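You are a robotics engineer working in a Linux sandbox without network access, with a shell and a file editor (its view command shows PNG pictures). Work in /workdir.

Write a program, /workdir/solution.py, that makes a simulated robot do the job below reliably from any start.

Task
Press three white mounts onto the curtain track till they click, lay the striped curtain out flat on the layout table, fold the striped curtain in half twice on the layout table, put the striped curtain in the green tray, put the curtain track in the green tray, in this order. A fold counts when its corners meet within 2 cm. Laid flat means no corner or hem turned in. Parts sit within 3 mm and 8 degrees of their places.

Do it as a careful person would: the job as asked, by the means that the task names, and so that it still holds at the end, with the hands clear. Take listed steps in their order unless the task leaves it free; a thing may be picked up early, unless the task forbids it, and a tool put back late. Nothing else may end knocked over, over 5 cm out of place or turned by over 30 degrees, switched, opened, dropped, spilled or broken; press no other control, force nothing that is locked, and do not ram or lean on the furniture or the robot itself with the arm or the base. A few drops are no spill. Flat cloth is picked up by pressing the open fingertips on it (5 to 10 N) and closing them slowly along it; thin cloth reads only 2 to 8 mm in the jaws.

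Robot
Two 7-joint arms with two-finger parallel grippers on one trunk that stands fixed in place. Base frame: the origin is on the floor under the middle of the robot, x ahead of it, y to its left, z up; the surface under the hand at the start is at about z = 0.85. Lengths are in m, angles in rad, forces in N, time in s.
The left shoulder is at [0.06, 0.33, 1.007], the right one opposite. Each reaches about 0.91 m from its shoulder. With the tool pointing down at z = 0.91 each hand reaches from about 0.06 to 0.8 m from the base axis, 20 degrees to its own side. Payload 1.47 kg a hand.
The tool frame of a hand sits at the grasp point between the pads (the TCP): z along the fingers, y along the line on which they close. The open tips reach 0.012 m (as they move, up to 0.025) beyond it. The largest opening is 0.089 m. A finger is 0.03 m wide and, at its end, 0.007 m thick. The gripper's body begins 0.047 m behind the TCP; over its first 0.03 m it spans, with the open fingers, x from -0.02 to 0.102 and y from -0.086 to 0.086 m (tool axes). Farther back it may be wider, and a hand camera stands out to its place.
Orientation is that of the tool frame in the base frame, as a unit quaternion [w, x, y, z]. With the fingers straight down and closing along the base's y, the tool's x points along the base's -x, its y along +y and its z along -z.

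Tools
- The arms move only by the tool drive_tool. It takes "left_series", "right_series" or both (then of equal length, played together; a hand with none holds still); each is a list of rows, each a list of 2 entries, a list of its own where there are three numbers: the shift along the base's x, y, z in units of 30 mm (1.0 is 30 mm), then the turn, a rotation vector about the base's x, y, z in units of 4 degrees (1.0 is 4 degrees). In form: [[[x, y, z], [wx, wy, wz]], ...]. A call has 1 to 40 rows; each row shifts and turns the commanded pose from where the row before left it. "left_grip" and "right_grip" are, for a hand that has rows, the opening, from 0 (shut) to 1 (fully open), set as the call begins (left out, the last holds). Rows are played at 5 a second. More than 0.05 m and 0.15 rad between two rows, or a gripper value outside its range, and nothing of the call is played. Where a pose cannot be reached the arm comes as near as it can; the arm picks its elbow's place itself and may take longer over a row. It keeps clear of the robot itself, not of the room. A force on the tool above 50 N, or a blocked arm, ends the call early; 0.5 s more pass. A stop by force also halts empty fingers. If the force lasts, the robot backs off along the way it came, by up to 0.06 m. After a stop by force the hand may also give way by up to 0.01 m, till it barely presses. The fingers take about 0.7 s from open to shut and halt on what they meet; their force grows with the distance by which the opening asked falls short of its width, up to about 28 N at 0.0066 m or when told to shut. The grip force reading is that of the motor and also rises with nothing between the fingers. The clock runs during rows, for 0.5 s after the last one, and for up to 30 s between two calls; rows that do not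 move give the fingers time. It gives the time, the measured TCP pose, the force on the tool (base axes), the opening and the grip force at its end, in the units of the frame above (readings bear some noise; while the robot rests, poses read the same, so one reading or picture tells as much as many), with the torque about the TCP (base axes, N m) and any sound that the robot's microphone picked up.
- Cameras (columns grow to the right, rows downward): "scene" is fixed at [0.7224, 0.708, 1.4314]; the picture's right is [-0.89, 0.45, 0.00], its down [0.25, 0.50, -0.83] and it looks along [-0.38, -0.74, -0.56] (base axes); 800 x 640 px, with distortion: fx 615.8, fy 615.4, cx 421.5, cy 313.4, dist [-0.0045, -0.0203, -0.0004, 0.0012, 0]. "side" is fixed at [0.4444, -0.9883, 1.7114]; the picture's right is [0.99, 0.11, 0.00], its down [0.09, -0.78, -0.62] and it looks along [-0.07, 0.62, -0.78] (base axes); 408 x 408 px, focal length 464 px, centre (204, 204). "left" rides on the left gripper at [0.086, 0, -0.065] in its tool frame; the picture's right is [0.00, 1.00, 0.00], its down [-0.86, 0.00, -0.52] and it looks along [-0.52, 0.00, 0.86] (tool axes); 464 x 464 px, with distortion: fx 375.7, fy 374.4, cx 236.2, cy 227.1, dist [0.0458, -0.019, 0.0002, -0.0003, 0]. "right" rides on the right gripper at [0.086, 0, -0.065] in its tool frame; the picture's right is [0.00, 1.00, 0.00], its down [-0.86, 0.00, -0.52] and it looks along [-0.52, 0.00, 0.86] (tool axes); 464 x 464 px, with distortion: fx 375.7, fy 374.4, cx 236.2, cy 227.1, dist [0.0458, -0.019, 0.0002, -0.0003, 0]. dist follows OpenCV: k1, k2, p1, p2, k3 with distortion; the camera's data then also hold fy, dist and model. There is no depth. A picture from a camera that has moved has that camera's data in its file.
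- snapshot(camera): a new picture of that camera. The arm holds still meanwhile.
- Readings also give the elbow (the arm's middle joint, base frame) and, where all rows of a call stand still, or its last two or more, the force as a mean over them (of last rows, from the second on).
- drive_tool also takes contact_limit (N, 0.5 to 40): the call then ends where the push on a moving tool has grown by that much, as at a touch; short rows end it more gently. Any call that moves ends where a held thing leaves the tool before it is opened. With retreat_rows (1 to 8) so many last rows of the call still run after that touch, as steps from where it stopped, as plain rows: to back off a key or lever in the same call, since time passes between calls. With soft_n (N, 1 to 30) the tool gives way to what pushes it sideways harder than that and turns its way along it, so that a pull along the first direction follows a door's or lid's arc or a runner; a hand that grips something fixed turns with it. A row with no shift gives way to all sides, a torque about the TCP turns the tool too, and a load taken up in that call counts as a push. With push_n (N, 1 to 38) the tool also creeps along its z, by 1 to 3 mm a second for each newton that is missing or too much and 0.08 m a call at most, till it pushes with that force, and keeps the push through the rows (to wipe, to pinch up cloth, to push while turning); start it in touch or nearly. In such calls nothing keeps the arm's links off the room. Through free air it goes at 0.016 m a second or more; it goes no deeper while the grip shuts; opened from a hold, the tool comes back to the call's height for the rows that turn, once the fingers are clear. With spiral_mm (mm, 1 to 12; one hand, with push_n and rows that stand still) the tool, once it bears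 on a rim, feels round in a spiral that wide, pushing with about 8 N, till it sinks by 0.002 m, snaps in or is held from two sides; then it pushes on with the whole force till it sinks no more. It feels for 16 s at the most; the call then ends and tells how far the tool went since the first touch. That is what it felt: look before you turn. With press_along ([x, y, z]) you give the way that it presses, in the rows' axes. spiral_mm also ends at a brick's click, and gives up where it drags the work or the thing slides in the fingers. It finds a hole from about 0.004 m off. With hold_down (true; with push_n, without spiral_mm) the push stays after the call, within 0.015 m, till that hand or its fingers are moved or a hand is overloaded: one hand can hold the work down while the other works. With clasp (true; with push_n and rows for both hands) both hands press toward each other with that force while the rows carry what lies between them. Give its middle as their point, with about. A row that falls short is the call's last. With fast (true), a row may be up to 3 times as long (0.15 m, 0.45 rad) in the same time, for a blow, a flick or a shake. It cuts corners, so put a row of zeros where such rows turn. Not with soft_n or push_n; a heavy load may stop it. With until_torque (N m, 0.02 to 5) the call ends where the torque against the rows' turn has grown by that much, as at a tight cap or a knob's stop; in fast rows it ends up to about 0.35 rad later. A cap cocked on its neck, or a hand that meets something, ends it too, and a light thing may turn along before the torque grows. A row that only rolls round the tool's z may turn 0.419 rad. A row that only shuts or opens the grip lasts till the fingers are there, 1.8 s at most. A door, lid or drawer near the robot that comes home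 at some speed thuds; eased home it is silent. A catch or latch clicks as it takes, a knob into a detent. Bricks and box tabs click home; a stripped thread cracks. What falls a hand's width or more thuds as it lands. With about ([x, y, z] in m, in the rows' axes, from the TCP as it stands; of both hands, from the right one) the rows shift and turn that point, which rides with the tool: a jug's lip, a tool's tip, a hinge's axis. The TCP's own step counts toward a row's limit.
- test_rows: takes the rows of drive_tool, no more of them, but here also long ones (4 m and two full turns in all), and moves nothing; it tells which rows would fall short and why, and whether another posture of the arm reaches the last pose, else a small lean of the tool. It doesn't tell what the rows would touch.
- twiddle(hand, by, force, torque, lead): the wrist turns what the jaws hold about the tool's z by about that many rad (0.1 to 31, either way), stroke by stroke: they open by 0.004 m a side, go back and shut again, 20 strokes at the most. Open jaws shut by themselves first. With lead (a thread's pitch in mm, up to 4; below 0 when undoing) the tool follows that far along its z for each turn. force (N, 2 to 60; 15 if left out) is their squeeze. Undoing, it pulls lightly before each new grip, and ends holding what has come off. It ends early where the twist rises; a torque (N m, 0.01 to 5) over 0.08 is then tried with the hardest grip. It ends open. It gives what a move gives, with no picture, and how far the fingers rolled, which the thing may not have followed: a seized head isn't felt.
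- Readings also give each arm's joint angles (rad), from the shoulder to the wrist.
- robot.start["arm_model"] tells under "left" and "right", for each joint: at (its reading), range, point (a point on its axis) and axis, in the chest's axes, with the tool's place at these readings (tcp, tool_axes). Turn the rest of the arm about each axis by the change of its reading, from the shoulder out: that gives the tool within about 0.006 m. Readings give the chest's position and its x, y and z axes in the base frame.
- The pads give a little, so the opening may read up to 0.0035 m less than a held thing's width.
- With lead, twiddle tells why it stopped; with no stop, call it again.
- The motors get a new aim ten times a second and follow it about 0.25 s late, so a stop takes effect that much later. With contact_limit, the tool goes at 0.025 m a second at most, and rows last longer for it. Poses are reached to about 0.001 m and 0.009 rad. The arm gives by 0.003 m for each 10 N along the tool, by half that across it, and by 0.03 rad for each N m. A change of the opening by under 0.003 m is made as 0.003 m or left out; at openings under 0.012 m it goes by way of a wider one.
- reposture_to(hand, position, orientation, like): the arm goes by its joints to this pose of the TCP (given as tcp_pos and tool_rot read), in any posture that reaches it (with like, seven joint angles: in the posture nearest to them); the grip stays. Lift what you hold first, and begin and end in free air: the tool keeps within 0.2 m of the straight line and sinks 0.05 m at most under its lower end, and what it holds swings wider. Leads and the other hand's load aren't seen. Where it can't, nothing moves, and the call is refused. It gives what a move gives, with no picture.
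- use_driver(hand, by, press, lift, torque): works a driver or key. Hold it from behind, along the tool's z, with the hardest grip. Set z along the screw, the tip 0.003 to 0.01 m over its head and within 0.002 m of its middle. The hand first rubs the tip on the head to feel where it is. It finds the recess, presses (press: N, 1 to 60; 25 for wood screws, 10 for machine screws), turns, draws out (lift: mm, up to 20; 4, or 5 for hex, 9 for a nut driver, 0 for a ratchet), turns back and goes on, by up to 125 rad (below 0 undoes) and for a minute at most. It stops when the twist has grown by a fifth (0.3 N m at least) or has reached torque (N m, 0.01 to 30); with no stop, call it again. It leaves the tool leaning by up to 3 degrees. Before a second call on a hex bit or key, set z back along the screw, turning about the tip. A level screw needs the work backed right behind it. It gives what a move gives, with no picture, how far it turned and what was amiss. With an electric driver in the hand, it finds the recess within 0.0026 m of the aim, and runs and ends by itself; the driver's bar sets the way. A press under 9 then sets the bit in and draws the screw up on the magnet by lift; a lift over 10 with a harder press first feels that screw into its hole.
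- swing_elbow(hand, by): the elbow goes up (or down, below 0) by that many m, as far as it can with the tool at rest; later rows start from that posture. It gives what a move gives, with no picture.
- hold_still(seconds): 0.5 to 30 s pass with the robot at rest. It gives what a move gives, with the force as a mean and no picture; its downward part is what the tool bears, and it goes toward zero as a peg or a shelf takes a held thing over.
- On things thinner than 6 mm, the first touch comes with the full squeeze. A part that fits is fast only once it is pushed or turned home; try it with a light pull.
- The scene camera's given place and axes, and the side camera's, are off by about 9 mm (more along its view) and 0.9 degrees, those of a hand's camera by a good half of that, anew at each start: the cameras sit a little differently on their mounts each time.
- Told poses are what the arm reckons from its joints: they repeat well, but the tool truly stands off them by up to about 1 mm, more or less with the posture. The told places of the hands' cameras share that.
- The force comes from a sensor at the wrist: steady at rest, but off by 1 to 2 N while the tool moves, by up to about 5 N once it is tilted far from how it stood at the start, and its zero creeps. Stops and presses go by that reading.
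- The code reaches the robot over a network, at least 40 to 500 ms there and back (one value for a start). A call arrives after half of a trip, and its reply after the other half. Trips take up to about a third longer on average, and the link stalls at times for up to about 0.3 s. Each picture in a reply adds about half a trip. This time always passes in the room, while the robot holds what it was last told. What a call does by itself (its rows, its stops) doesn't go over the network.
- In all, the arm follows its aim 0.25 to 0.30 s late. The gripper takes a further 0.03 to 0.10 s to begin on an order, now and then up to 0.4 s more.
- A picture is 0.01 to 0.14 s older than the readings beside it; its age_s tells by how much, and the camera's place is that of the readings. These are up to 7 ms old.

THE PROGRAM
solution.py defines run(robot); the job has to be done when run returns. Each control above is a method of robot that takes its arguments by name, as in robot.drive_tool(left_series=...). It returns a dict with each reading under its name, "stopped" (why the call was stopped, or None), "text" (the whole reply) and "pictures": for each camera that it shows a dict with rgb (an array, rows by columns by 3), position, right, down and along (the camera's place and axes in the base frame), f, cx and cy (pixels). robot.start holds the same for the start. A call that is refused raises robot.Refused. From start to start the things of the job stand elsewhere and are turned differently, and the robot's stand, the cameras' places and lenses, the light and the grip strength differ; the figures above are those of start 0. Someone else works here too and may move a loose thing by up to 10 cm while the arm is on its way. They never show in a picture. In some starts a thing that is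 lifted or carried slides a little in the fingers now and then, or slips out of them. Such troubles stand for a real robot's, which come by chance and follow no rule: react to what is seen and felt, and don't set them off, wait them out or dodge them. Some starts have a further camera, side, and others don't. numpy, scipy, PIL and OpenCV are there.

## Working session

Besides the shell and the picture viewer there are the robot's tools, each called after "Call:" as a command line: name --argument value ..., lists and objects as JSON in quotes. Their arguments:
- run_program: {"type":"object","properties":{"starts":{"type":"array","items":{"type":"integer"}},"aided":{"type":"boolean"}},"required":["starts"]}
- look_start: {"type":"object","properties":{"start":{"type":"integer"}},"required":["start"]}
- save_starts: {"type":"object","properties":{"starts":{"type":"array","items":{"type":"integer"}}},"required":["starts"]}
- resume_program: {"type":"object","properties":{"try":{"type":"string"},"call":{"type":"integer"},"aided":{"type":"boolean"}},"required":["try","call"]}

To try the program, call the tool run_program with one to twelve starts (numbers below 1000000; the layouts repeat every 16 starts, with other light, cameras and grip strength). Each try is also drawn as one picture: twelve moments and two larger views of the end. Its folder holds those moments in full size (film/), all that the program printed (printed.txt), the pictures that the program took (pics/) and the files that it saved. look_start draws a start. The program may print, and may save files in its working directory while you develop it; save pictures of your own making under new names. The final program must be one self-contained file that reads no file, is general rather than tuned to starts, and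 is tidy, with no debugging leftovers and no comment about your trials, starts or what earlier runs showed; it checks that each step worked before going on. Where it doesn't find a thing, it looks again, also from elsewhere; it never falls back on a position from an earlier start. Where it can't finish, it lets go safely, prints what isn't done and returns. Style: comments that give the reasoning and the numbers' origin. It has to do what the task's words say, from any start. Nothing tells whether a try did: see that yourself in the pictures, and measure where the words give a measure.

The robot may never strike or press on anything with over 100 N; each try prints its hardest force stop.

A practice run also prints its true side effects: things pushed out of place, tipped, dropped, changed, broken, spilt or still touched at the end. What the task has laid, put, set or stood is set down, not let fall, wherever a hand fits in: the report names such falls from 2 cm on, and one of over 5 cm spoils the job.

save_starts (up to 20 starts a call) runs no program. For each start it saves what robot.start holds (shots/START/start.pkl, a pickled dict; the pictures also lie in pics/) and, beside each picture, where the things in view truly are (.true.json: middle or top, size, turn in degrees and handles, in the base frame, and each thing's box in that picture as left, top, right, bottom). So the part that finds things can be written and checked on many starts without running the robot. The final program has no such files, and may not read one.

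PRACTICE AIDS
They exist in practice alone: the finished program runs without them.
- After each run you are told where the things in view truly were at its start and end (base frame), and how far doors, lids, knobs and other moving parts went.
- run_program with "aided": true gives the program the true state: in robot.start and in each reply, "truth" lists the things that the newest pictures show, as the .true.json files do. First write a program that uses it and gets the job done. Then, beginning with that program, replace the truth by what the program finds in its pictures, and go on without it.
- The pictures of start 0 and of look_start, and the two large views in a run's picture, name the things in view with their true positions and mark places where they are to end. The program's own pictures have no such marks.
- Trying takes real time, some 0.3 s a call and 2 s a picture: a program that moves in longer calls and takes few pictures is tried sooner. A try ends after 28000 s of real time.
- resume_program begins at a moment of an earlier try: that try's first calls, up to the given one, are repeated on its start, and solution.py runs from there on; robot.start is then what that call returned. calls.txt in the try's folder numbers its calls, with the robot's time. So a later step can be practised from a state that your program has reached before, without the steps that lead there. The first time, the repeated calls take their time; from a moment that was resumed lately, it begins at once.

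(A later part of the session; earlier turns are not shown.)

```bash
cd /workdir; cat prog/70_curtain.py prog/80_run.py
```

```text
# ---------------------------------------------------------------------------------- the curtain

PINCH_Z = TABLE + 0.029     # the fingertips are just above flat cloth
HANDS_APART = 0.172         # the least for two hands with a camera between them


@dataclass
class Pinch:
    """Where the jaws end up. The inner finger stays put while the outer one comes in from the
    side `outward` and gathers an arch of cloth; with no such side both fingers move."""
    pose: Pose
    outward: np.ndarray = (0.0, 0.0)
    opening: float = 0.04
    # For a pinch at one end of an edge:
    along: np.ndarray = None        # the direction in which that edge leaves its corner
    inward: np.ndarray = None       # and that of the other edge
    corner: np.ndarray = None
    bite: tuple = (0.0007, 0.02)    # what the shut jaws should read

    @staticmethod
    def across(corner, k, deep):
        """Across a corner, to carry its edge k. The outer finger sets out from the bare table,
        or, for a deep pinch, from the cloth."""
        along, inward = corner.edges[k], corner.edges[1 - k]
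        outward = -(along + inward) / norm(along + inward)
        xy = corner.xy - (0.058 if deep else 0.034) * outward
        return Pinch(Pose(at_height(xy, PINCH_Z), heading(normal(outward))),
                     outward, 0.04, along, inward, corner.xy)

    @staticmethod
    def astride(end, other, opening, side=0):
        """Astride a line that is to become a crease, with the fingers just within its one end.
        If only one finger is to move, `side` is 1 for the left one as seen from there, or -1."""
        length = norm(other - end)
        along, aside = (other - end) / length, min((length - HANDS_APART) / 2, 0.018)
        end = end - side * opening / 2 * normal(along)
        return Pinch(Pose(at_height(end + aside * along, PINCH_Z), heading(along)),
                     side * normal(along), opening, along, normal(along), end)

    def inset(self):
        """How far the jaws are from the corner: along the edge, and into the cloth."""
        return np.linalg.solve(np.array([self.along, self.inward]).T, self.pose.p[:2] - self.corner)

    def slant(self):
        """The angle between the jaws and the edge."""
        return math.asin(min(abs(self.outward @ self.along), 1))

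    def opened(self, gap):
        return self.pose.shifted(np.multiply(self.outward, gap / 2))


@dataclass
class Edge:
    """An edge of the curtain as two hands carry it."""
    middle: np.ndarray      # between the two TCPs
    direction: float        # from the right hand to the left
    gap: float
    trail: float            # 1: the cloth lies to the left of that direction, 0: it hangs

    def moved(self, ahead, height, trail=0.0):
        """Shifted to the right of its direction, which as a rule is away from the robot, with
        the fingertips that high."""
        xy = self.middle[:2] - ahead * normal(unit(self.direction))
        return replace(self, trail=trail, middle=at_height(xy, TABLE + TIP + height))

    def turned(self, angle):
        return replace(self, direction=self.direction + angle)


@dataclass
class Hold:
    """A way for the two hands to take an edge or a crease by its ends."""
    pinches: dict
    turns: dict         # half turns by which each hand differs from having its camera outside
    length: float       # of the edge
    drop: float         # of the cloth, from that edge to the opposite one
    cost: float

    def insets(self):
        return np.array([self.pinches[hand].inset() for hand in HANDS])

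    def free(self):
        """The length of cloth that hangs from the jaws."""
        return self.drop - self.insets()[:, 1].mean()

    def gap(self):
        return norm(self.pinches['left'].pose.p - self.pinches['right'].pose.p)

    def pose(self, hand, edge):
        """The jaws are parallel to cloth that hangs, and turn back to their slant as it trails."""
        side, pinch, across = SIDE[hand], self.pinches[hand], unit(edge.direction)
        deeper, swing = pinch.inset()[1] - self.insets()[:, 1].mean(), edge.trail * PI / 2
        offset = at_height(side * edge.gap / 2 * across + deeper * math.sin(swing) * normal(across),
                           -deeper * math.cos(swing))
        yaw = edge.direction + PI * (side > 0) + side * edge.trail * pinch.slant()
        return within_reach(hand, Pose(edge.middle + offset, yaw + PI * self.turns[hand]))

    def poses(self, edge):
        return {hand: self.pose(hand, edge) for hand in HANDS}

    def through(self, *edges):
        return {hand: [self.pose(hand, edge) for edge in edges] for hand in HANDS}


def collide(left, right):
    """Whether two upright hands would touch, each taken as discs round wrist, camera and links."""
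    body = ((0, 0, 0.058), (-0.075, 0, 0.033), (0, 0.05, 0.03), (0, -0.05, 0.03))
    discs = [[(pose.p[:2] + along * unit(pose.yaw) + aside * normal(unit(pose.yaw)), radius)
              for along, aside, radius in body] for pose in (left, right)]
    return any(norm(a - b) < ra + rb for (a, ra), (b, rb) in product(*discs))


def wheel(start, end):
    """Paths on which two hands wheel about their middle. On straight ones they would close in."""
    spans = [(poses['left'].p - poses['right'].p)[:2] for poses in (start, end)]
    paths = {hand: [] for hand in HANDS}
    for t in (0.25, 0.5, 0.75, 1):
        span = (1 - t) * spans[0] + t * spans[1]
        short = (1 - t) * norm(spans[0]) + t * norm(spans[1]) - norm(span)
        for hand in HANDS:
            outward = SIDE[hand] * span / norm(span)
            paths[hand].append(start[hand].toward(end[hand], t).shifted(short / 2 * outward))
    return paths


def holds(pinches, length, drop, cost=0.0):
    """The ways in which both arms can take these two pinches and then hold them side by side."""
    for pair in (dict(zip(HANDS, pinches)), dict(zip(HANDS, pinches[::-1]))):
        turn = wrap(PI / 2 - heading(pair['left'].corner - pair['right'].corner))
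        taken, turns = {}, {}
        for hand, pinch in pair.items():
            # The edge has to end up running straight across to the other hand.
            hanging = Pose([0.3, 0.14 * SIDE[hand], 0.9], PI / 2 + PI * (hand == 'left'))
            change = wrap(2 * (heading(pinch.along) - pinch.pose.yaw)) / 2 + turn \
                + wrap(-SIDE[hand] * PI / 2 - heading(pinch.along) - turn)
            for extra in (PI, 0):
                way = replace(pinch, pose=legal(hand, replace(pinch.pose, yaw=pinch.pose.yaw + extra)))
                count = round((way.pose.yaw + change - hanging.yaw) / PI)
                end = replace(hanging, yaw=hanging.yaw + PI * count)
                if feasible(hand, way.pose, way.opened(way.opening), end) \
                        and abs(legal(hand, end).yaw - end.yaw) < 1 \
                        and (hand not in turns or count % 2 == 0):
                    taken[hand], turns[hand] = way, count
        if len(turns) == 2 and abs(turn) < 1.9 and not collide(*(way.pose for way in taken.values())):
            yield Hold(taken, turns, length, drop, cost + 0.2 * abs(turn))


def cheapest(ways):
    return min(ways, key=lambda hold: hold.cost, default=None)


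def lay_hold(cloth, table):
    """A way to lift the curtain by an edge; a straight, short edge is the best."""
    ways = []
    for a, b, doubt in cloth.edges():
        short = a.taped != b.taped
        length, drop = (CLOTH_SHORT, CLOTH_LONG) if short else (CLOTH_LONG, CLOTH_SHORT)
        pinches = [Pinch.across(a, 0, short or not a.clear),
                   Pinch.across(b, 1, not (short and b.clear))]
        if norm(b.xy - a.xy) < length + 0.025 \
                and table.room(np.array([pinch.opened(0.08).p[:2] for pinch in pinches])) > 0.01:
            # Taken the other way round it would land on its back, with these corners turned in.
            ways += [hold for hold in holds(pinches, length, drop, doubt + (not short))
                     if hold.pinches['right'].corner is a.xy]
    return cheapest(ways)


def first_fold_hold(cloth):
    """A way to take the flat curtain by the line that halves its long sides."""
    box = cloth.quadrangle()[0]
    a, b, c, d = np.roll(box, int(norm(box[1] - box[0]) < norm(box[2] - box[1])), 0)
    long, short = (b - a + c - d) / 2, (c + d - a - b) / 2
    # A pucker near one end misleads the outline but not the stripes, which count the more.
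    right, left = (cloth.between_stripes(box.mean(0) + way * 0.36 * short, long / norm(long))
                   for way in (-1, 1))
    stripes = heading(left - right)
    along = unit(stripes + 0.3 * wrap(heading(normal(long)) - stripes))
    length = abs(short @ along)
    ends = [(left + right + way * length * along) / 2 for way in (-1, 1)]
    pinches = [Pinch.astride(*ends, 0.037), Pinch.astride(*ends[::-1], 0.037)]
    return cheapest(holds(pinches, length, norm(long) / 2 - 0.02))


def second_fold_hold(cloth, wider):
    """A way to take the once folded curtain by the middle of its open edges and of its crease.

    Both layers have to rise in one arch, and do so if 43 % of the length stays outside either
    finger. With more, the lower layer buckles off centre (the jaws then read under 3 mm); with
    less, the upper one is drawn in 15 mm farther. An arch that is left from a failed pinch
    counts as gathered. The left finger rests, so that the layers cannot slide as a whole.
    """
    box = sorted(cloth.quadrangle()[0], key=lambda xy: xy[0])
    near, far = (np.mean(side, 0) for side in (box[:2], box[2:]))
    sides = [cloth.breadth(near, far), cloth.breadth(far, near)]
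    pinches = []
    for (end, length), (other, _), side, least in zip(sides, sides[::-1], (-1, 1), (0.0028, 0.0007)):
        opening = max(length - 2 * 0.4277 * max(length, 0.335) + wider, 0.025)
        pinches.append(replace(Pinch.astride(end, other, opening, side), bite=(least, 0.006)))
    return cheapest(hold for hold in holds(pinches, norm(far - near), CLOTH_SHORT / 2 - 0.013)
                    if hold.turns['left'] == 0)


def unfold_hold(cloth):
    """A way to take only the top layer of the folded curtain, 40 mm inside its left edge."""
    near, far = sorted(sorted(cloth.quadrangle()[0], key=lambda xy: xy[1])[2:], key=lambda xy: xy[0])
    inside = 0.04 * normal(near - far) / norm(near - far)
    pinches = [Pinch.astride(near + inside, far + inside, 0.035, 1),
               Pinch.astride(far + inside, near + inside, 0.035, -1)]
    return cheapest(hold for hold in holds(pinches, norm(far - near), CLOTH_SHORT - 0.02)
                    if hold.pinches['left'].corner is pinches[0].corner)


class CurtainWork:
    """Laying out, folding and stowing the striped curtain."""

    def __init__(self, arms, table):
        self.arms, self.table = arms, table
        self.near = table.plan.xy[table.to_curtain == 0].mean(0)    # where to look for it first
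        self.handled = False

    def look(self, height=1.33):
        """The curtain from above, with the hands clear of it."""
        for attempt in range(4):
            hand = 'left' if self.near[1] > -0.12 else 'right'
            x = np.clip(self.near[0] - (height - 0.9) / 5.4, 0.32, 0.46)
            self.arms.travel({hand: overhead((x, self.near[1]), height)})
            pictures = [self.arms.look(hand)]
            if not self.handled:    # the surveys do not always reach the table's edge
                self.table.edge = min(self.table.edge, Table(pictures).edge)
            cloth = Cloth(pictures, self.near, self.table)
            if not cloth.found:
                cloth = Cloth(self.arms.survey(attempt), (0.5, 0), self.table)
            if cloth.found:
                self.near = cloth.centre
                if cloth.whole or attempt:
                    return cloth
            height = 1.33
        raise GiveUp('the curtain is nowhere to be seen')

    # -- handling cloth

    def holding(self, hands):
        return all(0.0007 < self.arms.width(hand) < 0.02 for hand in hands)

    def work_jaws(self, pinches, shares, force):
        """Open or shut the jaws in steps, pressing on the table, with the inner fingers at rest."""
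        for share in shares:
            gaps = {hand: min(share * pinch.opening, OPEN) for hand, pinch in pinches.items()}
            self.arms.move({hand: pinch.opened(gaps[hand]).z(self.arms.pose(hand).p[2])
                            for hand, pinch in pinches.items()}, gaps, push_n=force)

    def pinch(self, pinches, forces=(7, 10, 10)):
        """Take the cloth. A hand that gets none tries again, wider and with the next force,
        while the other holds on, for every pinch leaves a crease."""
        arms, todo = self.arms, pinches
        for hand, pinch in pinches.items():
            pinch.pose = legal(hand, pinch.pose)
        for attempt, force in enumerate(forces):
            opening = {hand: pinches[hand].opening if hand in pinches else OPEN for hand in HANDS}
            poses = {hand: pinch.opened(pinch.opening) for hand, pinch in todo.items()}
            if attempt:
                arms.move({hand: pose.up(0.03) for hand, pose in poses.items()}, opening, rest=1)
            elif not arms.travel({hand: pose.z(0.945) for hand, pose in poses.items()}, opening):
                return False
            arms.move(poses, step=0.03)
            arms.stay(todo, rest=2, push_n=force)
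            self.work_jaws(todo, (0.75, 0.5, 0.25, 0), force)
            arms.move({hand: arms.pose(hand).up(0.008) for hand in todo}, rest=2)
            todo = {hand: pinch for hand, pinch in todo.items()
                    if not pinch.bite[0] < arms.width(hand) < pinch.bite[1]}
            if not todo:
                self.handled = True
                return True
            if attempt + 1 == len(forces):
                break
            if self.holding(todo):
                self.unpinch(todo, force)
            arms.move({hand: arms.pose(hand).up(0.03) for hand in todo})
            for pinch in todo.values():
                pinch.pose, pinch.opening = pinch.opened(-0.008), pinch.opening + 0.008
        # An arch stands some 15 mm before it follows the fingers, so they open that much wider.
        self.unpinch({hand: replace(pinch, opening=pinch.opening + 0.018)
                      for hand, pinch in pinches.items()}, force)
        arms.rise()
        return False

    def unpinch(self, pinches, force=6.5):
        """Press on the cloth, and let the opening fingers stroke the arches flat."""
        self.arms.move({hand: pinch.opened(0) for hand, pinch in pinches.items()})
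        self.arms.stay(pinches, rest=2, push_n=force)
        self.work_jaws(pinches, (0.33, 0.67, 1), force)

    def release(self, hands, opening=0.06):
        """Open, so that the arch in the jaws can spread, and lift the hands away."""
        self.arms.stay(hands, opening)
        self.arms.rise()

    def lead(self, paths, **options):
        """Move the held cloth; if it slips from a hand, lower it onto the table and let go."""
        arms = self.arms
        arms.move(paths, step=0.03, **options)
        if self.holding(paths):
            return True
        if any(self.holding([hand]) for hand in paths):
            ahead = (0.5 - np.mean([arms.pose(hand).p[0] for hand in paths]), 0)
            arms.move({hand: arms.pose(hand).shifted(ahead).z(PINCH_Z + 0.02) for hand in paths})
        self.release(paths)
        return False

    def hang(self, hold, y, gap):
        """Lift the held cloth till it hangs free, just beyond the table's near edge. Returns
        where the hands then are, or None if it has slipped."""
        free = hold.free()
        top = Edge(np.array([self.table.edge, y, 0]), PI / 2, gap, 0).moved(-0.045, free + 0.03)
        if free < 0.25:
            lift, via = top.middle[2], top
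        else:       # the arms get that high only near the robot
            lift, via = 0.95, top.moved(0.11, free - 0.03)
        lifted = {hand: self.arms.pose(hand).z(lift) for hand in HANDS}
        paths = wheel(lifted, hold.poses(via))
        self.near = np.array([self.table.edge + 0.2, y])
        paths = {hand: [lifted[hand], *paths[hand], hold.pose(hand, top)] for hand in HANDS}
        return top if self.lead(paths, rest=2) else None

    def comb(self, hold, top, path):
        """Let the cloth's end down past the table's edge and draw it along the path. Set down on
        the top, a hem that curls the wrong way would turn under; the edge combs it out."""
        return self.lead(hold.through(top, top.moved(0, hold.free() - 0.04))) \
            and self.lead(hold.through(*path))

    def draw_out(self, hold, top):
        """Draw the hanging curtain out so that it trails flat, and stroke the pinches out."""
        end = top.moved(0.1 + hold.free(), 0.02, 1)     # the corners hang 19 mm out of the jaws
        via = end.moved(-0.24, 0.07, 0.5)
        # Drawn straight, the cloth trails 0.1 rad askew; the hands veer by as much against it.
        via.middle[1] -= 0.024
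        end.middle[1] -= 0.048
        if not self.comb(hold, top, [via, end]):
            return False
        pinches = {}
        for hand, pose in hold.poses(end).items():
            closing = normal(unit(pose.yaw))
            pinches[hand] = Pinch(pose.z(PINCH_Z), closing * np.sign(closing[0]),
                                  hold.pinches[hand].opening / 2 + 0.04)
        self.unpinch(pinches)
        self.arms.rise()
        return True

    # -- laying out

    def drag(self, cloth):
        """Draw the heap out by the right end of its tape, which frees the two left corners. The
        corners that trail come to lie 0.17 m nearer and 0.13 m farther than the hand."""
        spots = [xy for xy in cloth.tape_ends() + [cloth.centre] if xy[0] > self.table.edge + 0.03
                 and reach_room('left', Pose(at_height(xy, 0.945), 0)) > 0.008]
        goal = max(grid([self.table.edge + 0.21], np.arange(-0.24, -0.165, 0.01)),
                   key=lambda xy: min(self.table.room(xy[None]), 0.06) - 0.1 * xy[1]
                   + min(reach_room('left', Pose(at_height(xy, CLEAR), 0)), 0.01))
        start = spots[0] if spots else max(cloth.outline, key=lambda xy: xy[0]) - (0.03, 0)
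        if self.pinch({'left': Pinch(Pose(at_height(start, PINCH_Z), PI / 2), opening=0.035)}):
            here = self.arms.pose('left')
            if self.lead({'left': [here.z(0.905), here.at(at_height(goal, 0.905))]}):
                self.release(['left'])

    def swivel(self, cloth):
        """Give the curtain's middle half a turn under the open fingertips. Its corners follow by
        a quarter turn and stay flat, so the near edge comes to the left, where it can be taken."""
        arms, goal = self.arms, np.array([self.table.edge + 0.19, 0.04])
        hand = 'left' if cloth.centre[1] > 0 else 'right'
        yaw = azimuth(hand, goal) + SIDE[hand] * PI
        start = Pose(at_height(cloth.centre, TABLE + 0.018), yaw + PI / 2)  # open tips reach 13 mm
        arms.travel({hand: start.z(CLEAR)})
        arms.move({hand: start})
        arms.stay([hand], rest=2, push_n=5)
        arms.move({hand: Pose(at_height(goal, arms.pose(hand).p[2]), yaw - PI / 2)}, push_n=5)
        arms.rise()
        self.near = goal

    def pull_aside(self, track):
        """Move the heap by 8 cm, to where there is most room."""
        cloth = self.look()
        shift = max(ring(0, 0.08), key=lambda shift: min(
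            self.table.room(cloth.outline + shift), track.distance(cloth.outline + shift).min()))
        if self.pinch({'left': Pinch(Pose(at_height(cloth.centre, PINCH_Z), PI))}):
            lifted = self.arms.pose('left').z(CLEAR)
            if self.lead({'left': [lifted, lifted.shifted(shift).z(0.92)]}):
                self.release(['left'])

    def lay(self, hold):
        """Hang the curtain from an edge, pull that edge taut, and draw it out."""
        arms, full = self.arms, hold.length - hold.insets()[:, 0].sum()
        gap = max(min(hold.gap(), full) - 0.012, 0.215)     # slack, but with room for the hands
        top = self.pinch(hold.pinches) and self.hang(hold, 0, gap)
        if not top:
            return False
        arms.move(hold.through(replace(top, gap=full + 0.02)), contact_limit=3)
        top.gap = (arms.pose('left').p - arms.pose('right').p)[1] - 0.004
        return self.draw_out(hold, top)

    def smooth(self, cloth):
        """Stroke the near edge taut with the shut fingertips, and sideways till the curtain is
        square: it shears easily, and the halves of a sheared curtain would not meet."""
        arms, box = self.arms, cloth.quadrangle()[0]
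        right, left = sorted(sorted(box, key=lambda xy: xy[0])[:2], key=lambda xy: xy[1])
        along = (left - right) / norm(left - right)
        shear = along @ (box.mean(0) - (left + right) / 2) / (CLOTH_LONG / 2)
        shift = np.clip(1.2 * shear, -0.04, 0.04)       # the far edge follows in part
        starts = {hand: Pose(at_height(xy - 0.03 * SIDE[hand] * along - 0.025 * normal(along), PINCH_Z),
                             heading(normal(along))) for hand, xy in zip(HANDS, (left, right))}
        if arms.travel({hand: pose.z(0.945) for hand, pose in starts.items()}, 0):
            arms.move({hand: legal(hand, pose) for hand, pose in starts.items()}, step=0.03)
            arms.stay(HANDS, rest=2, push_n=6)
            arms.move({hand: arms.pose(hand).shifted((shift + 0.009 * SIDE[hand]) * along)
                       for hand in HANDS}, step=0.005, rest=2, push_n=6)
        arms.rise()

    def lay_flat(self):
        """The curtain lying flat, where it can be folded."""
        lays, dragged = 0, False        # lays in a row; whether the last step was a drag
        for attempt in range(9):
            cloth = self.look()
            if cloth.flaw(0) < 0.016 + 0.001 * attempt and first_fold_hold(cloth):
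                return cloth
            hold = lay_hold(cloth, self.table)
            # A corner that is turned in stays so if it is pinched, and only those that trail are
            # combed out. So if laying leaves a far corner in doubt, the near ones are taken next.
            if lays > 1 or lays and (hold is None or hold.cost > 0.8) or dragged and hold is None:
                self.swivel(cloth)
                lays, dragged = 0, False
            elif self.handled and hold:
                lays, dragged = lays + (1 if self.lay(hold) else 2), False
            else:
                self.drag(cloth)
                dragged = self.handled
        raise GiveUp('it does not lie flat')

    # -- folding: the curtain is lifted by its middle, so that the halves hang side by side, and
    # is drawn out flat again. No finger comes near the corners, so they lie as they hung.

    def fold(self, hold, y, path):
        """Hang the cloth from the hold at y, and draw it along `path(where it meets the table)`."""
        top = hold and self.pinch(hold.pinches, (7,)) and self.hang(hold, y, hold.gap())
        if top:
            edges = path(top.moved(0.05, hold.free() - 0.04))
            if self.comb(hold, top, edges):
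                self.release(HANDS, 0.025)
                self.near = edges[-1].moved(-hold.free() / 2, 0).middle[:2]

    def first_fold(self, cloth):
        """The crease comes to lie across the table, on the far side."""
        for _ in range(3):
            hold = first_fold_hold(cloth)
            self.fold(hold, 0, lambda edge: [edge, edge.moved(hold.free() + 0.07, 0.014)])
            cloth = self.look()
            if cloth.flaw(0) > 0.04:    # else the pinches took nothing
                break
        return cloth

    def second_fold(self, cloth):
        """The packet is steered round by a quarter turn, so that its crease faces the tray."""
        def path(edge):
            edges = [edge]
            for _ in range(6):      # held 85 mm high, the layers do not slide on one another
                edges.append(edges[-1].turned(-PI / 24).moved(0.047, 0.085).turned(-PI / 24))
            return edges + [edges[-1].moved(0.057, 0.014)]

        for wider in (0, 0.002, 0.004, 0.006):
            self.fold(second_fold_hold(cloth, wider), 0.12, path)
            cloth = self.look()
            if cloth.flaw(1) > 0.04:
                break
        return cloth

    def unfold(self, cloth):
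        """Lay a badly folded curtain out by the left edge of its top layer. The rest falls open as
        it hangs, and a whole short edge comes to lie on the left, where it can be taken."""
        hold = unfold_hold(cloth)
        top = hold and self.pinch(hold.pinches) and self.hang(hold, 0.04, hold.gap())
        if top:
            self.draw_out(hold, top)

    def fold_twice(self):
        """Lay the curtain out and fold it, all over again if its corners do not meet. Layers
        that are 2 cm apart put the outline 11 mm off; the later the attempt, the more may pass."""
        for leeway in (0.011, 0.013, 0.016):
            self.smooth(self.lay_flat())
            cloth = self.first_fold(self.look())
            if cloth.flaw(1) < 0.015:
                cloth = self.second_fold(cloth)
            if cloth.flaw(2) < 0.03:
                cloth = self.look(1.08)
                if cloth.flaw(2) < leeway:
                    print(f'Folded; the outline is true to {1000 * cloth.flaw(2):.0f} mm.')
                    return cloth
            if min(cloth.flaw(1), cloth.flaw(2)) < 0.05:
                self.unfold(cloth)
        raise GiveUp('its corners do not meet')

    # -- stowing

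    def tray(self):
        for attempt in range(3):
            pictures = look_at_tray(self.arms) + (self.arms.survey(attempt) if attempt else [])
            tray = find_tray(pictures, (0.46, -0.48))
            if tray:
                return tray
        raise GiveUp('the tray is nowhere to be seen')

    def tow(self, cloth, tray, depth, bite):
        """Draw the packet by the middle of its second crease over the rim and into the tray.
        It stays low and under tension all the way; if it hung, its layers would part."""
        box = cloth.quadrangle()[0]
        sides = [(box[k - 1], box[k]) for k in range(4)
                 if norm(box[k] - box[k - 1]) > norm(box[k - 1] - box[k - 2])]
        a, b = max(sides, key=lambda side: sum(side) @ (1, -1))
        inward = normal(b - a) / norm(b - a)
        if tray.holds((a + b) / 2, 0.04):       # the fingers would catch the rim
            raise GiveUp('it lies on the rim of the tray')
        pose = Pose(at_height((a + b) / 2 + depth * inward, PINCH_Z), heading(a - b))
        if not self.pinch({'right': Pinch(pose, -inward, 0.04, bite=bite)}, (7,)):
            return
        start, entry = self.arms.pose('right'), tray.across(0.14)
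        way = 0.4 * norm(start.p[:2] - entry)
        # A Bezier curve that sets out square to the crease and comes in square to the tray's side.
        knots = np.array([start.p[:2], start.p[:2] - way * inward, tray.across(0.14 + way), entry])
        points = [np.array([(1 - t) ** 3, 3 * t * (1 - t) ** 2, 3 * t * t * (1 - t), t ** 3]) @ knots
                  for t in np.linspace(0, 1, 12)[1:]]
        path, tail = [], start.p[:2] + 0.1 * inward
        for xy in points + [tray.across(v) for v in np.linspace(0.11, -0.028, 6)]:
            # The packet follows like a trailer, a third of it dragging, and the jaws turn with it.
            tail = xy + 0.1 * (tail - xy) / norm(tail - xy)
            height = min(0.01 + 1.3 * norm(xy - start.p[:2]), 0.115)
            path.append(Pose(at_height(xy, TABLE + TIP + height),
                             start.yaw + wrap(heading(tail - xy) - heading(inward))))
        end = path[-1].at(at_height(tray.across(-0.078), TABLE + TIP + 0.02))
        if all(self.lead({'right': leg}) for leg in (path[:6], path[6:], [end])):
            self.release(['right'])
        self.near = self.arms.pose('right').p[:2] + (0, 0.08)

    def stow(self, cloth):
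        """Bring the packet into the tray. A pinch from the bare table to 26 mm inside the crease
        takes both of its layers; if the jaws read 2 mm they have the outer one alone."""
        tray = self.tray()
        for depth, least in ((0.026, 0.0023), (0.029, 0.0023), (0.032, 0.0023), (0.028, 0.0007)):
            self.tow(cloth, tray, depth, (least, 0.012))
            cloth = self.look(1.2)
            tray = self.tray()
            if tray.holds(cloth.outline, 0.008):    # seen from aside, the walls shift its outline
                return tray
        raise GiveUp('it is not wholly in the tray')
# ---------------------------------------------------------------------------------- the job

def steps(arms):
    """Do the job, yielding after each of STEPS."""
    arms.calibrate()
    track = TrackWork(arms)
    track.fit_mounts()
    yield
    curtain = CurtainWork(arms, track.park_track())
    packet = curtain.fold_twice()
    yield
    tray = curtain.stow(packet)
    yield
    track.into_tray(tray)
    yield


STEPS = ('pressing the mounts on', 'laying out and folding the curtain',
         'putting the curtain in the tray', 'putting the track in the tray')


def run(robot):
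    arms, done = Arms(robot), 0
    try:
        for _ in steps(arms):
            done += 1
        print('Done.')
    except (GiveUp, robot.Refused) as trouble:
        print(f'Not done: {STEPS[done]} ({trouble})', *STEPS[done + 1:], sep='; ')
    arms.withdraw()
```

```bash
cd /workdir/dev; cat fa.py; ls ../runs | sed 's/_start.*//' | sort -u | tail -12; for b in 076 077 078 079 080 081 082; do python fa.py $b 2>/dev/null; done; nproc; uptime
```

```text
# every F2 pinch: finger places against the true edges, and what came of it
import sys, re, ast, glob, numpy as np
np.set_printoptions(legacy='1.25')
I = lambda v: ' '.join('%3d' % round(x) for x in v)
rows = []
for run in sys.argv[1:]:
  for f in sorted(glob.glob(f'/workdir/runs/{run}_start*/log.txt')):
    on = False; rec = []; cur = {}; box = None
    for l in open(f):
        if l.startswith('< cloth'): box = np.array(ast.literal_eval(l[l.index('[['):l.index(']]') + 2])) * 1000
        if l.startswith('> fold '): on = True; rec.append(dict(first=None, hang=None, tab=None, open=None, shut=None, box=box))
        elif l.startswith('> look'): on = False
        if l.startswith('   T curtain'): c = np.array(ast.literal_eval(l[l.index('[['):l.index(']]') + 2])) * 1000
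        if not on: continue
        r = rec[-1]
        if l.startswith('['):
            cur = {h: (np.array(ast.literal_eval(p)) * 1000, round(float(w) * 1000, 1)) for h, p, w in re.findall(r'\| ([lr]) (\[[^\]]*\]) F\[[^\]]*\] w([\d.]+)', l)}; line = l
            if 'push_n' in l and r['open'] is None and len(cur) == 2: r['open'] = dict(cur); r['first'] = c
            if r['open'] and r['shut'] is None and 'push_n' not in l and len(cur) == 2: r['shut'] = dict(cur)
        if l.startswith('   T curtain'):
            if c[:, 2].max() < 850 and c[:, 2].min() < 835: r['hang'] = c, dict(cur)
            r['last'] = c
    n = 0
    for r in rec:
        c0 = r['first']
        if c0 is None or r['shut'] is None or np.linalg.norm(c0[0] - c0[1]) > 60 or np.linalg.norm(c0[0] - c0[3]) < 200: continue
        n += 1
        o = [1, 0, 3, 2] if c0[0, 1] > 0 else [3, 2, 1, 0]
        (p, w), (pf, wf) = r['open']['r'], r['open']['l']
        s, m = p[1] + w / 2, p[1] - w / 2
        box = r['box']; far = box[np.argsort(box[:, 0])[2:]]; fl, fr = far[:, 1].max(), far[:, 1].min(); nr = box[np.argsort(box[:, 0])[:2]]
        line = f"{f.split('/')[-2].replace('_start', '.'):7s} n{n} S {I(c0[o[:2], 1] - s)} M {I(m - c0[o[2:], 1])} o{w:3.0f} in{p[0] - c0[o, 0].mean():3.0f} far {I([fl - pf[1] - wf / 2, pf[1] - wf / 2 - fr])} w {r['shut']['r'][1]:4.1f} {r['shut']['l'][1]:4.1f}"
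        if r['hang'] and 'r' in r['hang'][1]:
            ch, hh = r['hang']; e = r['last']
            line += ' hang ' + I(hh['r'][0][2] - 25 - ch[o, 2]) + ' lat ' + I(ch[o, 1] - ch[o, 1].mean()) + ' max %d' % max(np.linalg.norm(a - b) for a in e for b in e)
        rows.append((c0[o[0], 1] - s, line))
for _, l in sorted(rows): print(l)
072
073
074
075
076
077
078
079
080
081
082
083
076.49  n1 S 140 141 M 143 142 o 50 in 12 far 144 144 w  4.0  3.6 hang 145 153 155 150 lat  -6  -2   2   4 max 12
076.40  n2 S 140 152 M 126 127 o 50 in 10 far 139 142 w  3.2  4.5 hang 150 168 138 134 lat   6  14  -8 -12 max 51
076.65  n1 S 140 145 M 139 140 o 50 in 10 far 141 135 w  2.7  2.7 hang 148 164 138 140 lat   0  14  -5  -9 max 38
076.56  n1 S 140 147 M 140 142 o 46 in 10 far 139 136 w  3.1  2.7 hang 146 154 153 150 lat   0  -3   4   0 max 14
076.62  n2 S 140 146 M 128 131 o 46 in 13 far 137 138 w  2.7  4.0 hang 149 153 134 136 lat   3   4  -1  -7 max 30
076.40  n1 S 140 147 M 138 141 o 50 in 10 far 143 143 w  2.5  2.5
076.61  n1 S 140 142 M 141 143 o 50 in 11 far 139 139 w  4.0  4.7 hang 151 153 155 153 lat   3  -1   0  -3 max 8
076.62  n1 S 140 146 M 141 146 o 46 in 12 far 139 137 w  2.3  4.0
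076.66  n1 S 141 137 M 144 142 o 46 in  6 far 144 144 w  4.4  3.1 hang 149 146 155 150 lat  -8  12  -5   1 max 25
076.45  n1 S 141 145 M 145 144 o 46 in 11 far 143 144 w  4.0  4.4 hang 150 157 160 152 lat  -1   3   1  -2 max 10
076.63  n3 S 141 148 M 134 132 o 46 in  9 far 135 126 w  3.2  3.2 hang 147 154 152 139 lat  -5  -7  14  -1 max 21
076.63  n2 S 142 150 M 123 126 o 46 in 12 far 138 133 w  2.9  6.1
076.46  n4 S 142 147 M 132 131 o 46 in 10 far 138 136 w  3.2  8.0
076.46  n5 S 143 148 M 131 130 o 46 in 10 far 138 137 w  3.2  7.6
076.63  n1 S 143 151 M 137 142 o 46 in 11 far 139 136 w  2.5  4.4
076.46  n1 S 143 146 M 141 141 o 46 in 11 far 145 144 w  2.0  2.8
076.36  n1 S 143 147 M 141 141 o 46 in 10 far 143 142 w  2.5  3.6
076.46  n3 S 143 148 M 132 130 o 47 in  9 far 138 137 w  7.6  7.6
076.36  n2 S 143 149 M 124 124 o 46 in  9 far 135 131 w  3.2  7.6
076.46  n2 S 143 148 M 134 133 o 46 in  9 far 140 136 w  2.8  7.6
076.36  n3 S 144 154 M 130 130 o 46 in  3 far 129 122 w  3.2  8.4
080.46  n1 S 126 133 M 131 135 o 70 in 16 far 134 134 w 25.2 26.0 hang 144 160 162 148 lat   0   2   6  -7 max 20
080.63  n2 S 127 130 M 135 133 o 42 in 16 far 133 132 w 27.6 26.4
080.63  n1 S 127 132 M 133 134 o 70 in 16 far 134 132 w 27.2 26.0
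080.58  n1 S 128 131 M 133 133 o 69 in 16 far 133 133 w 26.4 27.9 hang 143 159 162 148 lat  -7   4   4  -2 max 21
080.36  n1 S 128 136 M 130 133 o 70 in 15 far 132 134 w 25.3 26.4 hang 147 176 146 148 lat  -5  13  -3  -4 max 34
080.62  n1 S 130 134 M 136 137 o 63 in 15 far 137 137 w 23.9 26.0 hang 139 156 160 144 lat  -6   3   6  -3 max 20
080.45  n1 S 132 133 M 139 138 o 62 in 15 far 137 137 w 24.8 24.8 hang 140 144 146 144 lat  -6   2   6   0 max 10
080.56  n1 S 133 134 M 136 137 o 62 in 16 far 137 137 w 23.8 25.0 hang 134 152 152 143 lat  -6   6   4  -3 max 15
080.66  n1 S 133 134 M 137 137 o 62 in 16 far 137 137 w 24.4 24.7 hang 135 166 141 138 lat  -7  17  -7  -4 max 39
080.65  n2 S 134 136 M 140 140 o 34 in 13 far 132 132 w 18.7 19.5
080.40  n1 S 135 140 M 139 139 o 57 in 16 far 142 139 w 19.5 19.2 hang 136 155 157 141 lat -12  -4  16   0 max 34
080.65  n4 S 136 137 M 142 136 o 38 in 10 far 132 132 w 18.7 19.5
080.65  n3 S 136 137 M 143 140 o 35 in 11 far 133 131 w 19.5 19.1
080.65  n1 S 136 138 M 144 141 o 54 in 16 far 140 141 w 19.5 19.5
080.61  n1 S 137 136 M 141 140 o 56 in 16 far 141 141 w 19.5 21.1 hang 140 153 157 142 lat  -5   3   6  -5 max 21
080.49  n2 S 137 139 M 142 138 o 41 in 15 far 139 140 w 20.0 18.4 hang 151 158 159 153 lat  -4   1   5  -1 max 10
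080.49  n1 S 138 139 M 141 138 o 55 in 17 far 141 140 w 19.6 18.4
081.56  n2 S 128 135 M 137 136 o 49 in  8 far 134 131 w  3.5  3.1
081.40  n2 S 129 138 M 131 134 o 49 in 11 far 140 136 w  2.7  3.2
081.40  n3 S 129 139 M 132 137 o 52 in 10 far 142 137 w  3.2  3.2 hang 136 154 140 152 lat  -3   3  -6   7 max 20
081.36  n2 S 136 140 M 141 135 o 49 in 12 far 144 140 w  3.6  2.9 hang 138 151 156 152 lat -14  -5   8  10 max 26
081.56  n1 S 138 142 M 144 144 o 47 in 11 far 145 143 w  2.0  2.3
081.40  n4 S 138 146 M 147 143 o 47 in  7 far 144 141 w  2.0  3.2
081.46  n1 S 138 142 M 144 148 o 47 in 12 far 146 142 w  4.0  3.6 hang 152 155 158 154 lat   4   4  -2  -7 max 17
081.62  n1 S 138 141 M 145 143 o 47 in 12 far 146 142 w  3.2  3.2
081.45  n1 S 139 142 M 146 142 o 47 in 10 far 145 142 w  4.8  3.6 hang 148 152 158 152 lat  -2   4   2  -4 max 12
081.63  n1 S 139 144 M 143 146 o 47 in 11 far 145 141 w  3.2  4.0 hang 148 153 150 149 lat   0   1   3  -3 max 17
081.40  n1 S 139 147 M 142 144 o 47 in 10 far 146 141 w  2.0  2.7
081.65  n1 S 140 145 M 144 141 o 47 in 13 far 147 142 w  3.5  3.5 hang 150 154 156 152 lat   1  -3   0   1 max 9
081.46  n2 S 140 139 M 148 145 o 47 in 12 far 147 145 w  3.6  3.2 hang 154 153 154 152 lat   5   5  -5  -6 max 21
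081.63  n2 S 140 147 M 141 145 o 47 in  8 far 145 139 w  2.5  4.0
081.61  n1 S 141 142 M 144 144 o 47 in 12 far 145 144 w  4.0  3.1 hang 149 155 156 153 lat  -4   4   2  -3 max 9
081.58  n1 S 142 143 M 144 141 o 47 in 11 far 144 140 w  3.5  4.8 hang 149 153 155 150 lat  -6  -8   4  10 max 14
081.49  n1 S 142 141 M 144 142 o 48 in 12 far 146 142 w  3.6  2.7 hang 146 152 155 151 lat  -2   2   2  -2 max 13
081.36  n1 S 143 146 M 142 142 o 48 in 11 far 144 141 w  2.9  3.2
081.66  n1 S 143 142 M 143 141 o 47 in 10 far 144 143 w  3.9  3.1 hang 151 155 161 153 lat  -8  -6   9   6 max 18
081.62  n2 S 144 142 M 144 143 o 47 in 11 far 144 142 w  3.6  4.4 hang 145 150 149 145 lat  -4   2   6  -4 max 13
081.36  n3 S 144 144 M 143 142 o 47 in 10 far 145 140 w  3.2  3.2 hang 150 148 149 151 lat -14 -13  12  16 max 23
2
 12:56:57 up 21:45,  0 users,  load average: 0.10, 0.06, 0.08
```

```bash
cd /workdir; cat prog/40_cloth.py; cat dev/pp.py; cat dev/common.py
```

```text
# ---------------------------------------------------------------------------------- seeing the curtain

FOLDED_SIZE = ([0.407, 0.326], [0.334, 0.207], [0.207, 0.168])     # outlines after 0, 1 and 2 folds


def orange(plan):
    """Body and hem of the striped curtain. Glare takes the hem's (red, yellow) down to
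    (0.2, -0.07); the red swatch reads (0.6, -0.17)."""
    return plan.opened((plan.red > 0.16) & (plan.yellow > 0.4 * plan.red - 0.22), 0.003)


def line_through(points):
    middle = points.mean(0)
    direction = np.linalg.svd(points - middle, full_matrices=False)[2][0]
    return middle, direction * np.sign(direction @ (points[-1] - points[0]) + 1e-12)


def crossing(a, b):
    """Where two lines (point, direction) meet."""
    return a[0] + a[1] * ((b[0] - a[0]) @ normal(b[1])) / (a[1] @ normal(b[1]) + 1e-12)


@dataclass
class Corner:
    """A corner of the curtain, with the directions in which its two edges leave it."""
    xy: np.ndarray
    edges: list
    number: int             # of its point on the outline
    taped: bool
    clear: bool             # square, with hem or tape on both edges; else it may be turned in


class Cloth:
    """The striped curtain from above: orange with cream stripes, a white tape along one edge
    and a dark hem along the other three. An edge that shows neither is a fold."""

    def __init__(self, pictures, near, table):
        self.plan = plan = Plan(pictures, TABLE + 0.002, 0.001, near, (0.42, 0.5))
        # Closing by 20 mm bridges the cream stripes, by 45 mm the tape as well.
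        core = largest(plan.closed(orange(plan), 0.02))
        self.found = core.sum() * plan.cell ** 2 > 0.004
        if not self.found:
            return
        close_by = plan.distance(core) < 0.035
        coloured = orange(plan) & close_by
        white = (plan.pale > 0.5) & (plan.grey > 0) & (plan.light > -0.6) & close_by \
            & (plan.closed(coloured, 0.045) | ~table.marked(plan.xy))
        self.tape = plan.opened(plan.closed(white, 0.003), 0.014)   # too wide for a stripe
        # From body to hem the hue, (G - B) / (R - B), drops by 0.09 and the light by 0.3.
        red, blue = np.exp(plan.red + 0.17), np.exp(-plan.yellow - 0.27)
        self.shade = ((1 - blue) / np.maximum(red - blue, 1e-3) / 0.09 + plan.light / 0.3) / 2
        self.coloured = coloured
        # A 3 mm strip of the body shows outside the tape, whose corners the opening has rounded.
        fringe = (plan.distance(self.tape) < 0.006) & (white | (plan.red > 0.08))
        body = largest(plan.closed(core | coloured | self.tape | fringe, 0.016))
        # Tape that lies on paint leaves a notch.
        body |= plan.closed(body, 0.09) & (plan.distance((plan.pale > 0.5) & table.marked(plan.xy)) < 0.006)
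        border = max(cv2.findContours(body.astype(np.uint8), cv2.RETR_EXTERNAL,
                                      cv2.CHAIN_APPROX_NONE)[0], key=len)
        self.body = cv2.fillPoly(np.zeros(body.shape, np.uint8), [border], 1) > 0
        self.tape &= self.body
        self.centre = plan.xy[self.body].mean(0)
        self.whole = plan.distance(~plan.seen)[self.body].min() > 0.003
        # The outline in steps of 1 mm, running anticlockwise.
        points = plan.place(border[:, 0, ::-1])
        if cv2.contourArea(points.astype(np.float32), oriented=True) < 0:
            points = points[::-1]
        run = np.cumsum(norm(points - np.roll(points, 1, 0)))
        self.outline = np.stack([np.interp(np.arange(0, run[-1], 0.001), run, c) for c in points.T], -1)
        # Where the tape lies on paint, white on white, the outline is a guess.
        self.sure = plan.sample(plan.distance(plan.opened((plan.pale > 0.5) & table.marked(plan.xy) & ~self.body, 0.008)),
                                self.outline) > 0.006
        self.sure |= plan.sample(plan.distance(plan.opened(coloured, 0.008)), self.outline) < 0.003

    def stretch(self, start, first, last):
        """Outline points from `first` to `last` mm on from the point numbered `start`."""
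        return self.outline[(start + np.linspace(first, last, abs(last - first) + 1).astype(int))
                            % len(self.outline)]

    def trim(self, start, way, inward):
        """'tape' or 'hem' if the outline shows that from this point on, else None. The hem is
        14 to 21 mm wide and the tape runs from 3 to 28 mm inside the edge."""
        def band(image, first, last, depths):
            return self.plan.sample(image, self.stretch(start, first * way, last * way)
                                    + np.array(depths)[:, None, None] * inward)

        if band(self.tape, 10, 48, [0.013]).mean() > 0.7:
            return 'tape'
        hem, body = (32, 48, [0.005, 0.007, 0.009]), (32, 62, np.arange(0.025, 0.045, 0.002))
        plain = band(self.coloured, *body) > 0.9        # between the stripes
        if band(self.coloured, *hem).mean() > 0.7 and plain.mean() > 0.15 \
                and np.median(band(self.shade, *body)[plain]) - np.median(band(self.shade, *hem)) > 0.55:
            return 'hem'
        return None

    def corners(self):
        """The sharp bends of the outline that are, or may be, corners of the curtain."""
        ahead, behind = (np.roll(self.outline, n, 0) - self.outline for n in (-30, 30))
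        angle = np.arctan2(ahead[:, 0] * behind[:, 1] - ahead[:, 1] * behind[:, 0],
                           (ahead * behind).sum(1)) % (2 * PI)
        sharpest = np.min([np.roll(angle, n) for n in range(-20, 21)], 0)
        to_tape = self.plan.distance(self.tape)
        for i in np.flatnonzero((angle == sharpest) & (angle < 2.3)):
            lines = [line_through(self.stretch(i, 5 * way, 36 * way)) for way in (1, -1)]
            xy, edges = crossing(*lines), [line[1] for line in lines]
            trims = [self.trim(i, 1, normal(edges[0])), self.trim(i, -1, -normal(edges[1]))]
            clear = norm(xy - self.outline[i]) < 0.012 and abs(edges[0] @ edges[1]) < 0.45 \
                and None not in trims and 'hem' in trims
            if not clear:
                middle = heading(ahead[i]) + angle[i] / 2
                xy, edges = self.outline[i], [unit(middle - PI / 4), unit(middle + PI / 4)]
            yield Corner(xy, edges, i, self.plan.sample(to_tape, xy) < 0.03, clear)

    def edges(self):
        """Pairs of corners with a real edge between them, and how much that is in doubt."""
        for a, b in permutations(list(self.corners()), 2):
            gap, run = norm(b.xy - a.xy), (b.number - a.number) % len(self.outline)
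            if 0.14 < gap and run < 1300 * gap + 20:
                trims = [self.trim(a.number + n, 1, normal(line_through(self.stretch(a.number + n, 20, 60))[1]))
                         for n in range(-20, run - 60, 20)]
                bent = 2 - (a.edges[0] - b.edges[1]) @ (b.xy - a.xy) / gap
                folded = trims.count(None) / len(trims)
                if bent < 1:
                    yield a, b, bent + folded + (2 - a.clear - b.clear) * (1.5 if folded < 0.5 else 4)

    def tape_ends(self):
        """Points on the visible tape 15 mm from its two ends, the right one first."""
        points = self.plan.xy[self.tape]
        if len(points) < 200:
            return []
        middle, direction = line_through(points)
        along = (points - middle) @ direction * np.sign(direction[1] + 1e-9)
        ends = [points[abs(along - limit) < 0.03] for limit in (along.min(), along.max())]
        return [end[norm(end - np.median(end, axis=0)).argmin()] for end in ends]

    def quadrangle(self):
        """The corners, anticlockwise, of four straight sides fitted to the outline, and the
        outline's largest distance from those sides."""
        outline = self.outline[self.sure]
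        box = cv2.boxPoints(cv2.minAreaRect(outline.astype(np.float32))).astype(float)
        box = box[np.argsort([heading(c - box.mean(0)) for c in box])]
        for _ in range(2):
            sides = [(a, (b - a) / norm(b - a)) for a, b in zip(box, np.roll(box, -1, 0))]
            off = np.array([abs((outline - a) @ normal(d)) for a, d in sides])
            own = [outline[off.argmin(0) == k] for k in range(4)]
            if min(map(len, own)) < 20:
                return box, np.inf
            lines = [line_through(points) for points in own]
            box = np.array([crossing(lines[k - 1], lines[k]) for k in range(4)])
        return box, off.min(0).max()

    def flaw(self, folds):
        """How far, in m, the outline is from that of the curtain lying flat, folded that often.
        A corner that is turned in by 2 cm leaves the outline 1 cm inside the straight sides."""
        box, ragged = self.quadrangle()
        sides = norm(np.roll(box, -1, 0) - box)
        size = np.roll(FOLDED_SIZE[folds] * 2, int(sides[1] + sides[3] > sides[0] + sides[2]))
        skew = abs(norm(box[0] - box[2]) - norm(box[1] - box[3])) / 2
        return max(abs(sides - size).max(), skew, 1.5 * ragged) if self.whole else np.inf

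    def breadth(self, start, toward):
        """The middle of the side that `start` lies on, and its length, from the outline between
        8 and 40 mm behind that side; the very corners tend to curl."""
        along = (toward - start) / norm(toward - start)
        depth, aside = np.array([along, normal(along)]) @ (self.outline - start).T
        left, right = (np.median(aside[(abs(depth - 0.024) < 0.016) & (way * aside > 0.1)])
                       for way in (1, -1))
        return start + (left + right) / 2 * normal(along), left - right

    def between_stripes(self, xy, long):
        """The point nearest to xy, in the direction `long`, that is midway between two stripes."""
        along = np.arange(-1.5, 1.5, 0.02) * STRIPE_PITCH
        cream = self.plan.sample(self.plan.blurred(self.plan.pale, 0.003), xy + along[:, None] * long)
        return xy + np.angle(-cream @ np.exp(2j * PI * along / STRIPE_PITCH)) / (2 * PI) * STRIPE_PITCH * long


class Table:
    """What lies on the table that is no part of the job, from a view of all of it."""

    def __init__(self, pictures):
        self.plan = plan = Plan(pictures, TABLE, 0.002, (0.5, 0), (0.42, 0.8))
        curtain = plan.distance(largest(plan.closed(orange(plan), 0.02)))
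        other = plan.seen & ~plan.wood & (curtain > 0.035)
        # The paint spots are flat and at most 5 cm across, so they are in nobody's way.
        things = plan.opened(other & (plan.grey < 0.1), 0.012) | plan.opened(other, 0.06)
        self.marks = plan.distance(plan.seen & (plan.pale > 0.4) & (curtain > 0.035)) < 0.004
        self.clearance = plan.distance(things)
        self.to_curtain = curtain
        wood = plan.xy[plan.opened(plan.wood, 0.02) & (abs(plan.xy[..., 1]) < 0.3)]
        self.edge = np.percentile(wood[:, 0], 0.5)      # x of the table's near edge

    def marked(self, xy):
        return self.plan.sample(self.marks, xy) > 0.5

    def room(self, xy):
        """The least distance of these points from other things and from the table's edge."""
        return min(self.plan.sample(self.clearance, xy).min(), np.min(xy[..., 0]) - self.edge)


import sys, re, ast, glob, numpy as np
rows = []
for run in sys.argv[2:]:
  for f in sorted(glob.glob(f'/workdir/runs/{run}_start*/log.txt')):
    st = None; cur = None; n = 0
    for l in open(f):
        if l.startswith(('> fold', '> tow', '> lay\n', '> drag', '> unfold')): st = l[2:].strip(); n += st == sys.argv[1]
        if l.startswith('> pinch'): cur = []
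        if l.startswith('[') and cur is not None:
            d = {h: (np.array(ast.literal_eval(p)) * 1000, ast.literal_eval(F), float(w) * 1000, float(g)) for h, p, F, w, g in re.findall(r'\| ([lr]) (\[[^\]]*\]) F(\[[^\]]*\]) w([\d.]+) gf([\d.]+)', l)}
            if 'push_n' in l or (cur and len(cur) == 5): cur.append(d)
        if l.startswith('< pinch'):
            if st == sys.argv[1] and len(cur) >= 6 and 'r' in cur[5]:
                c = [d['r'] for d in cur[:6]]
                print(f.split('/')[-2].replace('_start', '.'), n, 'x%.0f' % c[0][0][0], 'z', ' '.join('%.1f' % (q[0][2] - 870) for q in c[:5]), 'Fy', ' '.join('%4.1f' % q[1][1] for q in c[:5]), 'Fz', ' '.join('%4.1f' % q[1][2] for q in c[:5]), 'gf', ' '.join('%4.1f' % q[3] for q in c[1:]), 'w', ' '.join('%.1f' % q[2] for q in c[1:]), '| L %.1f %.0f' % cur[5]['l'][2:] if 'l' in cur[5] else '', l.split()[-1][0])
            cur = None
class Late(Exception): pass
def close(self, cloth, z):
    self.arms.travel({'left': overhead((cloth.centre[0] - 0.03, cloth.centre[1]), z)}); self.arms.look('left')
def cs():
    return np.array([t for t in PROXY.truth if t['name'] == 'striped curtain'][0]['own_corners'])
def gaps(name):
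    if not PROXY.truth: return
    c = cs(); g = [int(1000 * norm(c[i] - c[j])) for i in range(4) for j in range(i) if norm(c[i] - c[j]) < 0.12]
    d = str(((c[1:] - c[0])[:, :2] * 1000).round().astype(int).tolist()).replace(' ', '')
    print(f'{name} {max(g) if len(g) == 6 else g}', d if len(g) == 6 else '', end='; '); log('GAPS', name, g, d); return g
_call = Arms.call
def call(self, *a, **k):
    if PROXY.clock > LIMIT: raise Late()
    return _call(self, *a, **k)
Arms.call = call
LIMIT = 300
for _n in ('drag', 'lay', 'swivel', 'unpinch'):
    def _d(fn, n=_n):
        def g(*a, **k): print(n[0], end=''); return fn(*a, **k)
        return g
    setattr(CurtainWork, _n, _d(getattr(CurtainWork, _n)))
def quick_clear(arms, work):
    scene = work.survey(); edge = scene.table.edge
    for m in list(scene.loose):
        if m.head[0] < edge + 0.53 and abs(m.head[1]) < 0.3:
            ways = sorted(work.mount_grasps(scene, [m]), key=lambda w: w[0])
            if not ways: continue
            _, hand, _, yaw, pitch, shift, _ = ways[0]; g = legal(hand, m.grasp(yaw, pitch, shift))
            arms.travel({hand: g.drawn_back(0.06)}, 0.06); arms.move({hand: g}); arms.stay([hand], 0, rest=2)
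            arms.move({hand: [g.z(0.97), legal(hand, g.at([edge - 0.06, 0.1 * SIDE[hand], 0.97]))]}, step=0.07, turn=0.28, fast=True); arms.stay([hand], 0.06)
            scene.loose.remove(m)
    for _ in range(3):
        o = scene.track.outline()
        if (o[:, 1] < -0.23).all() or (o[:, 0] > edge + 0.53).all(): break
        places = [Track(xy, angle) for xy in grid(np.arange(0.5, 0.75, 0.01), (-0.41,)) for angle in (PI / 2 - 0.2, PI / 2, PI / 2 + 0.2)]
        place = max(places, key=lambda place: min(scene.room(place.outline(), track=False), 0.06) - 0.01 * place.centre[0])
        work.move_track(scene, place, detour=(-0.045, 0.28))
        scene = Scene(arms.survey(), work.first)
    return scene.table
```

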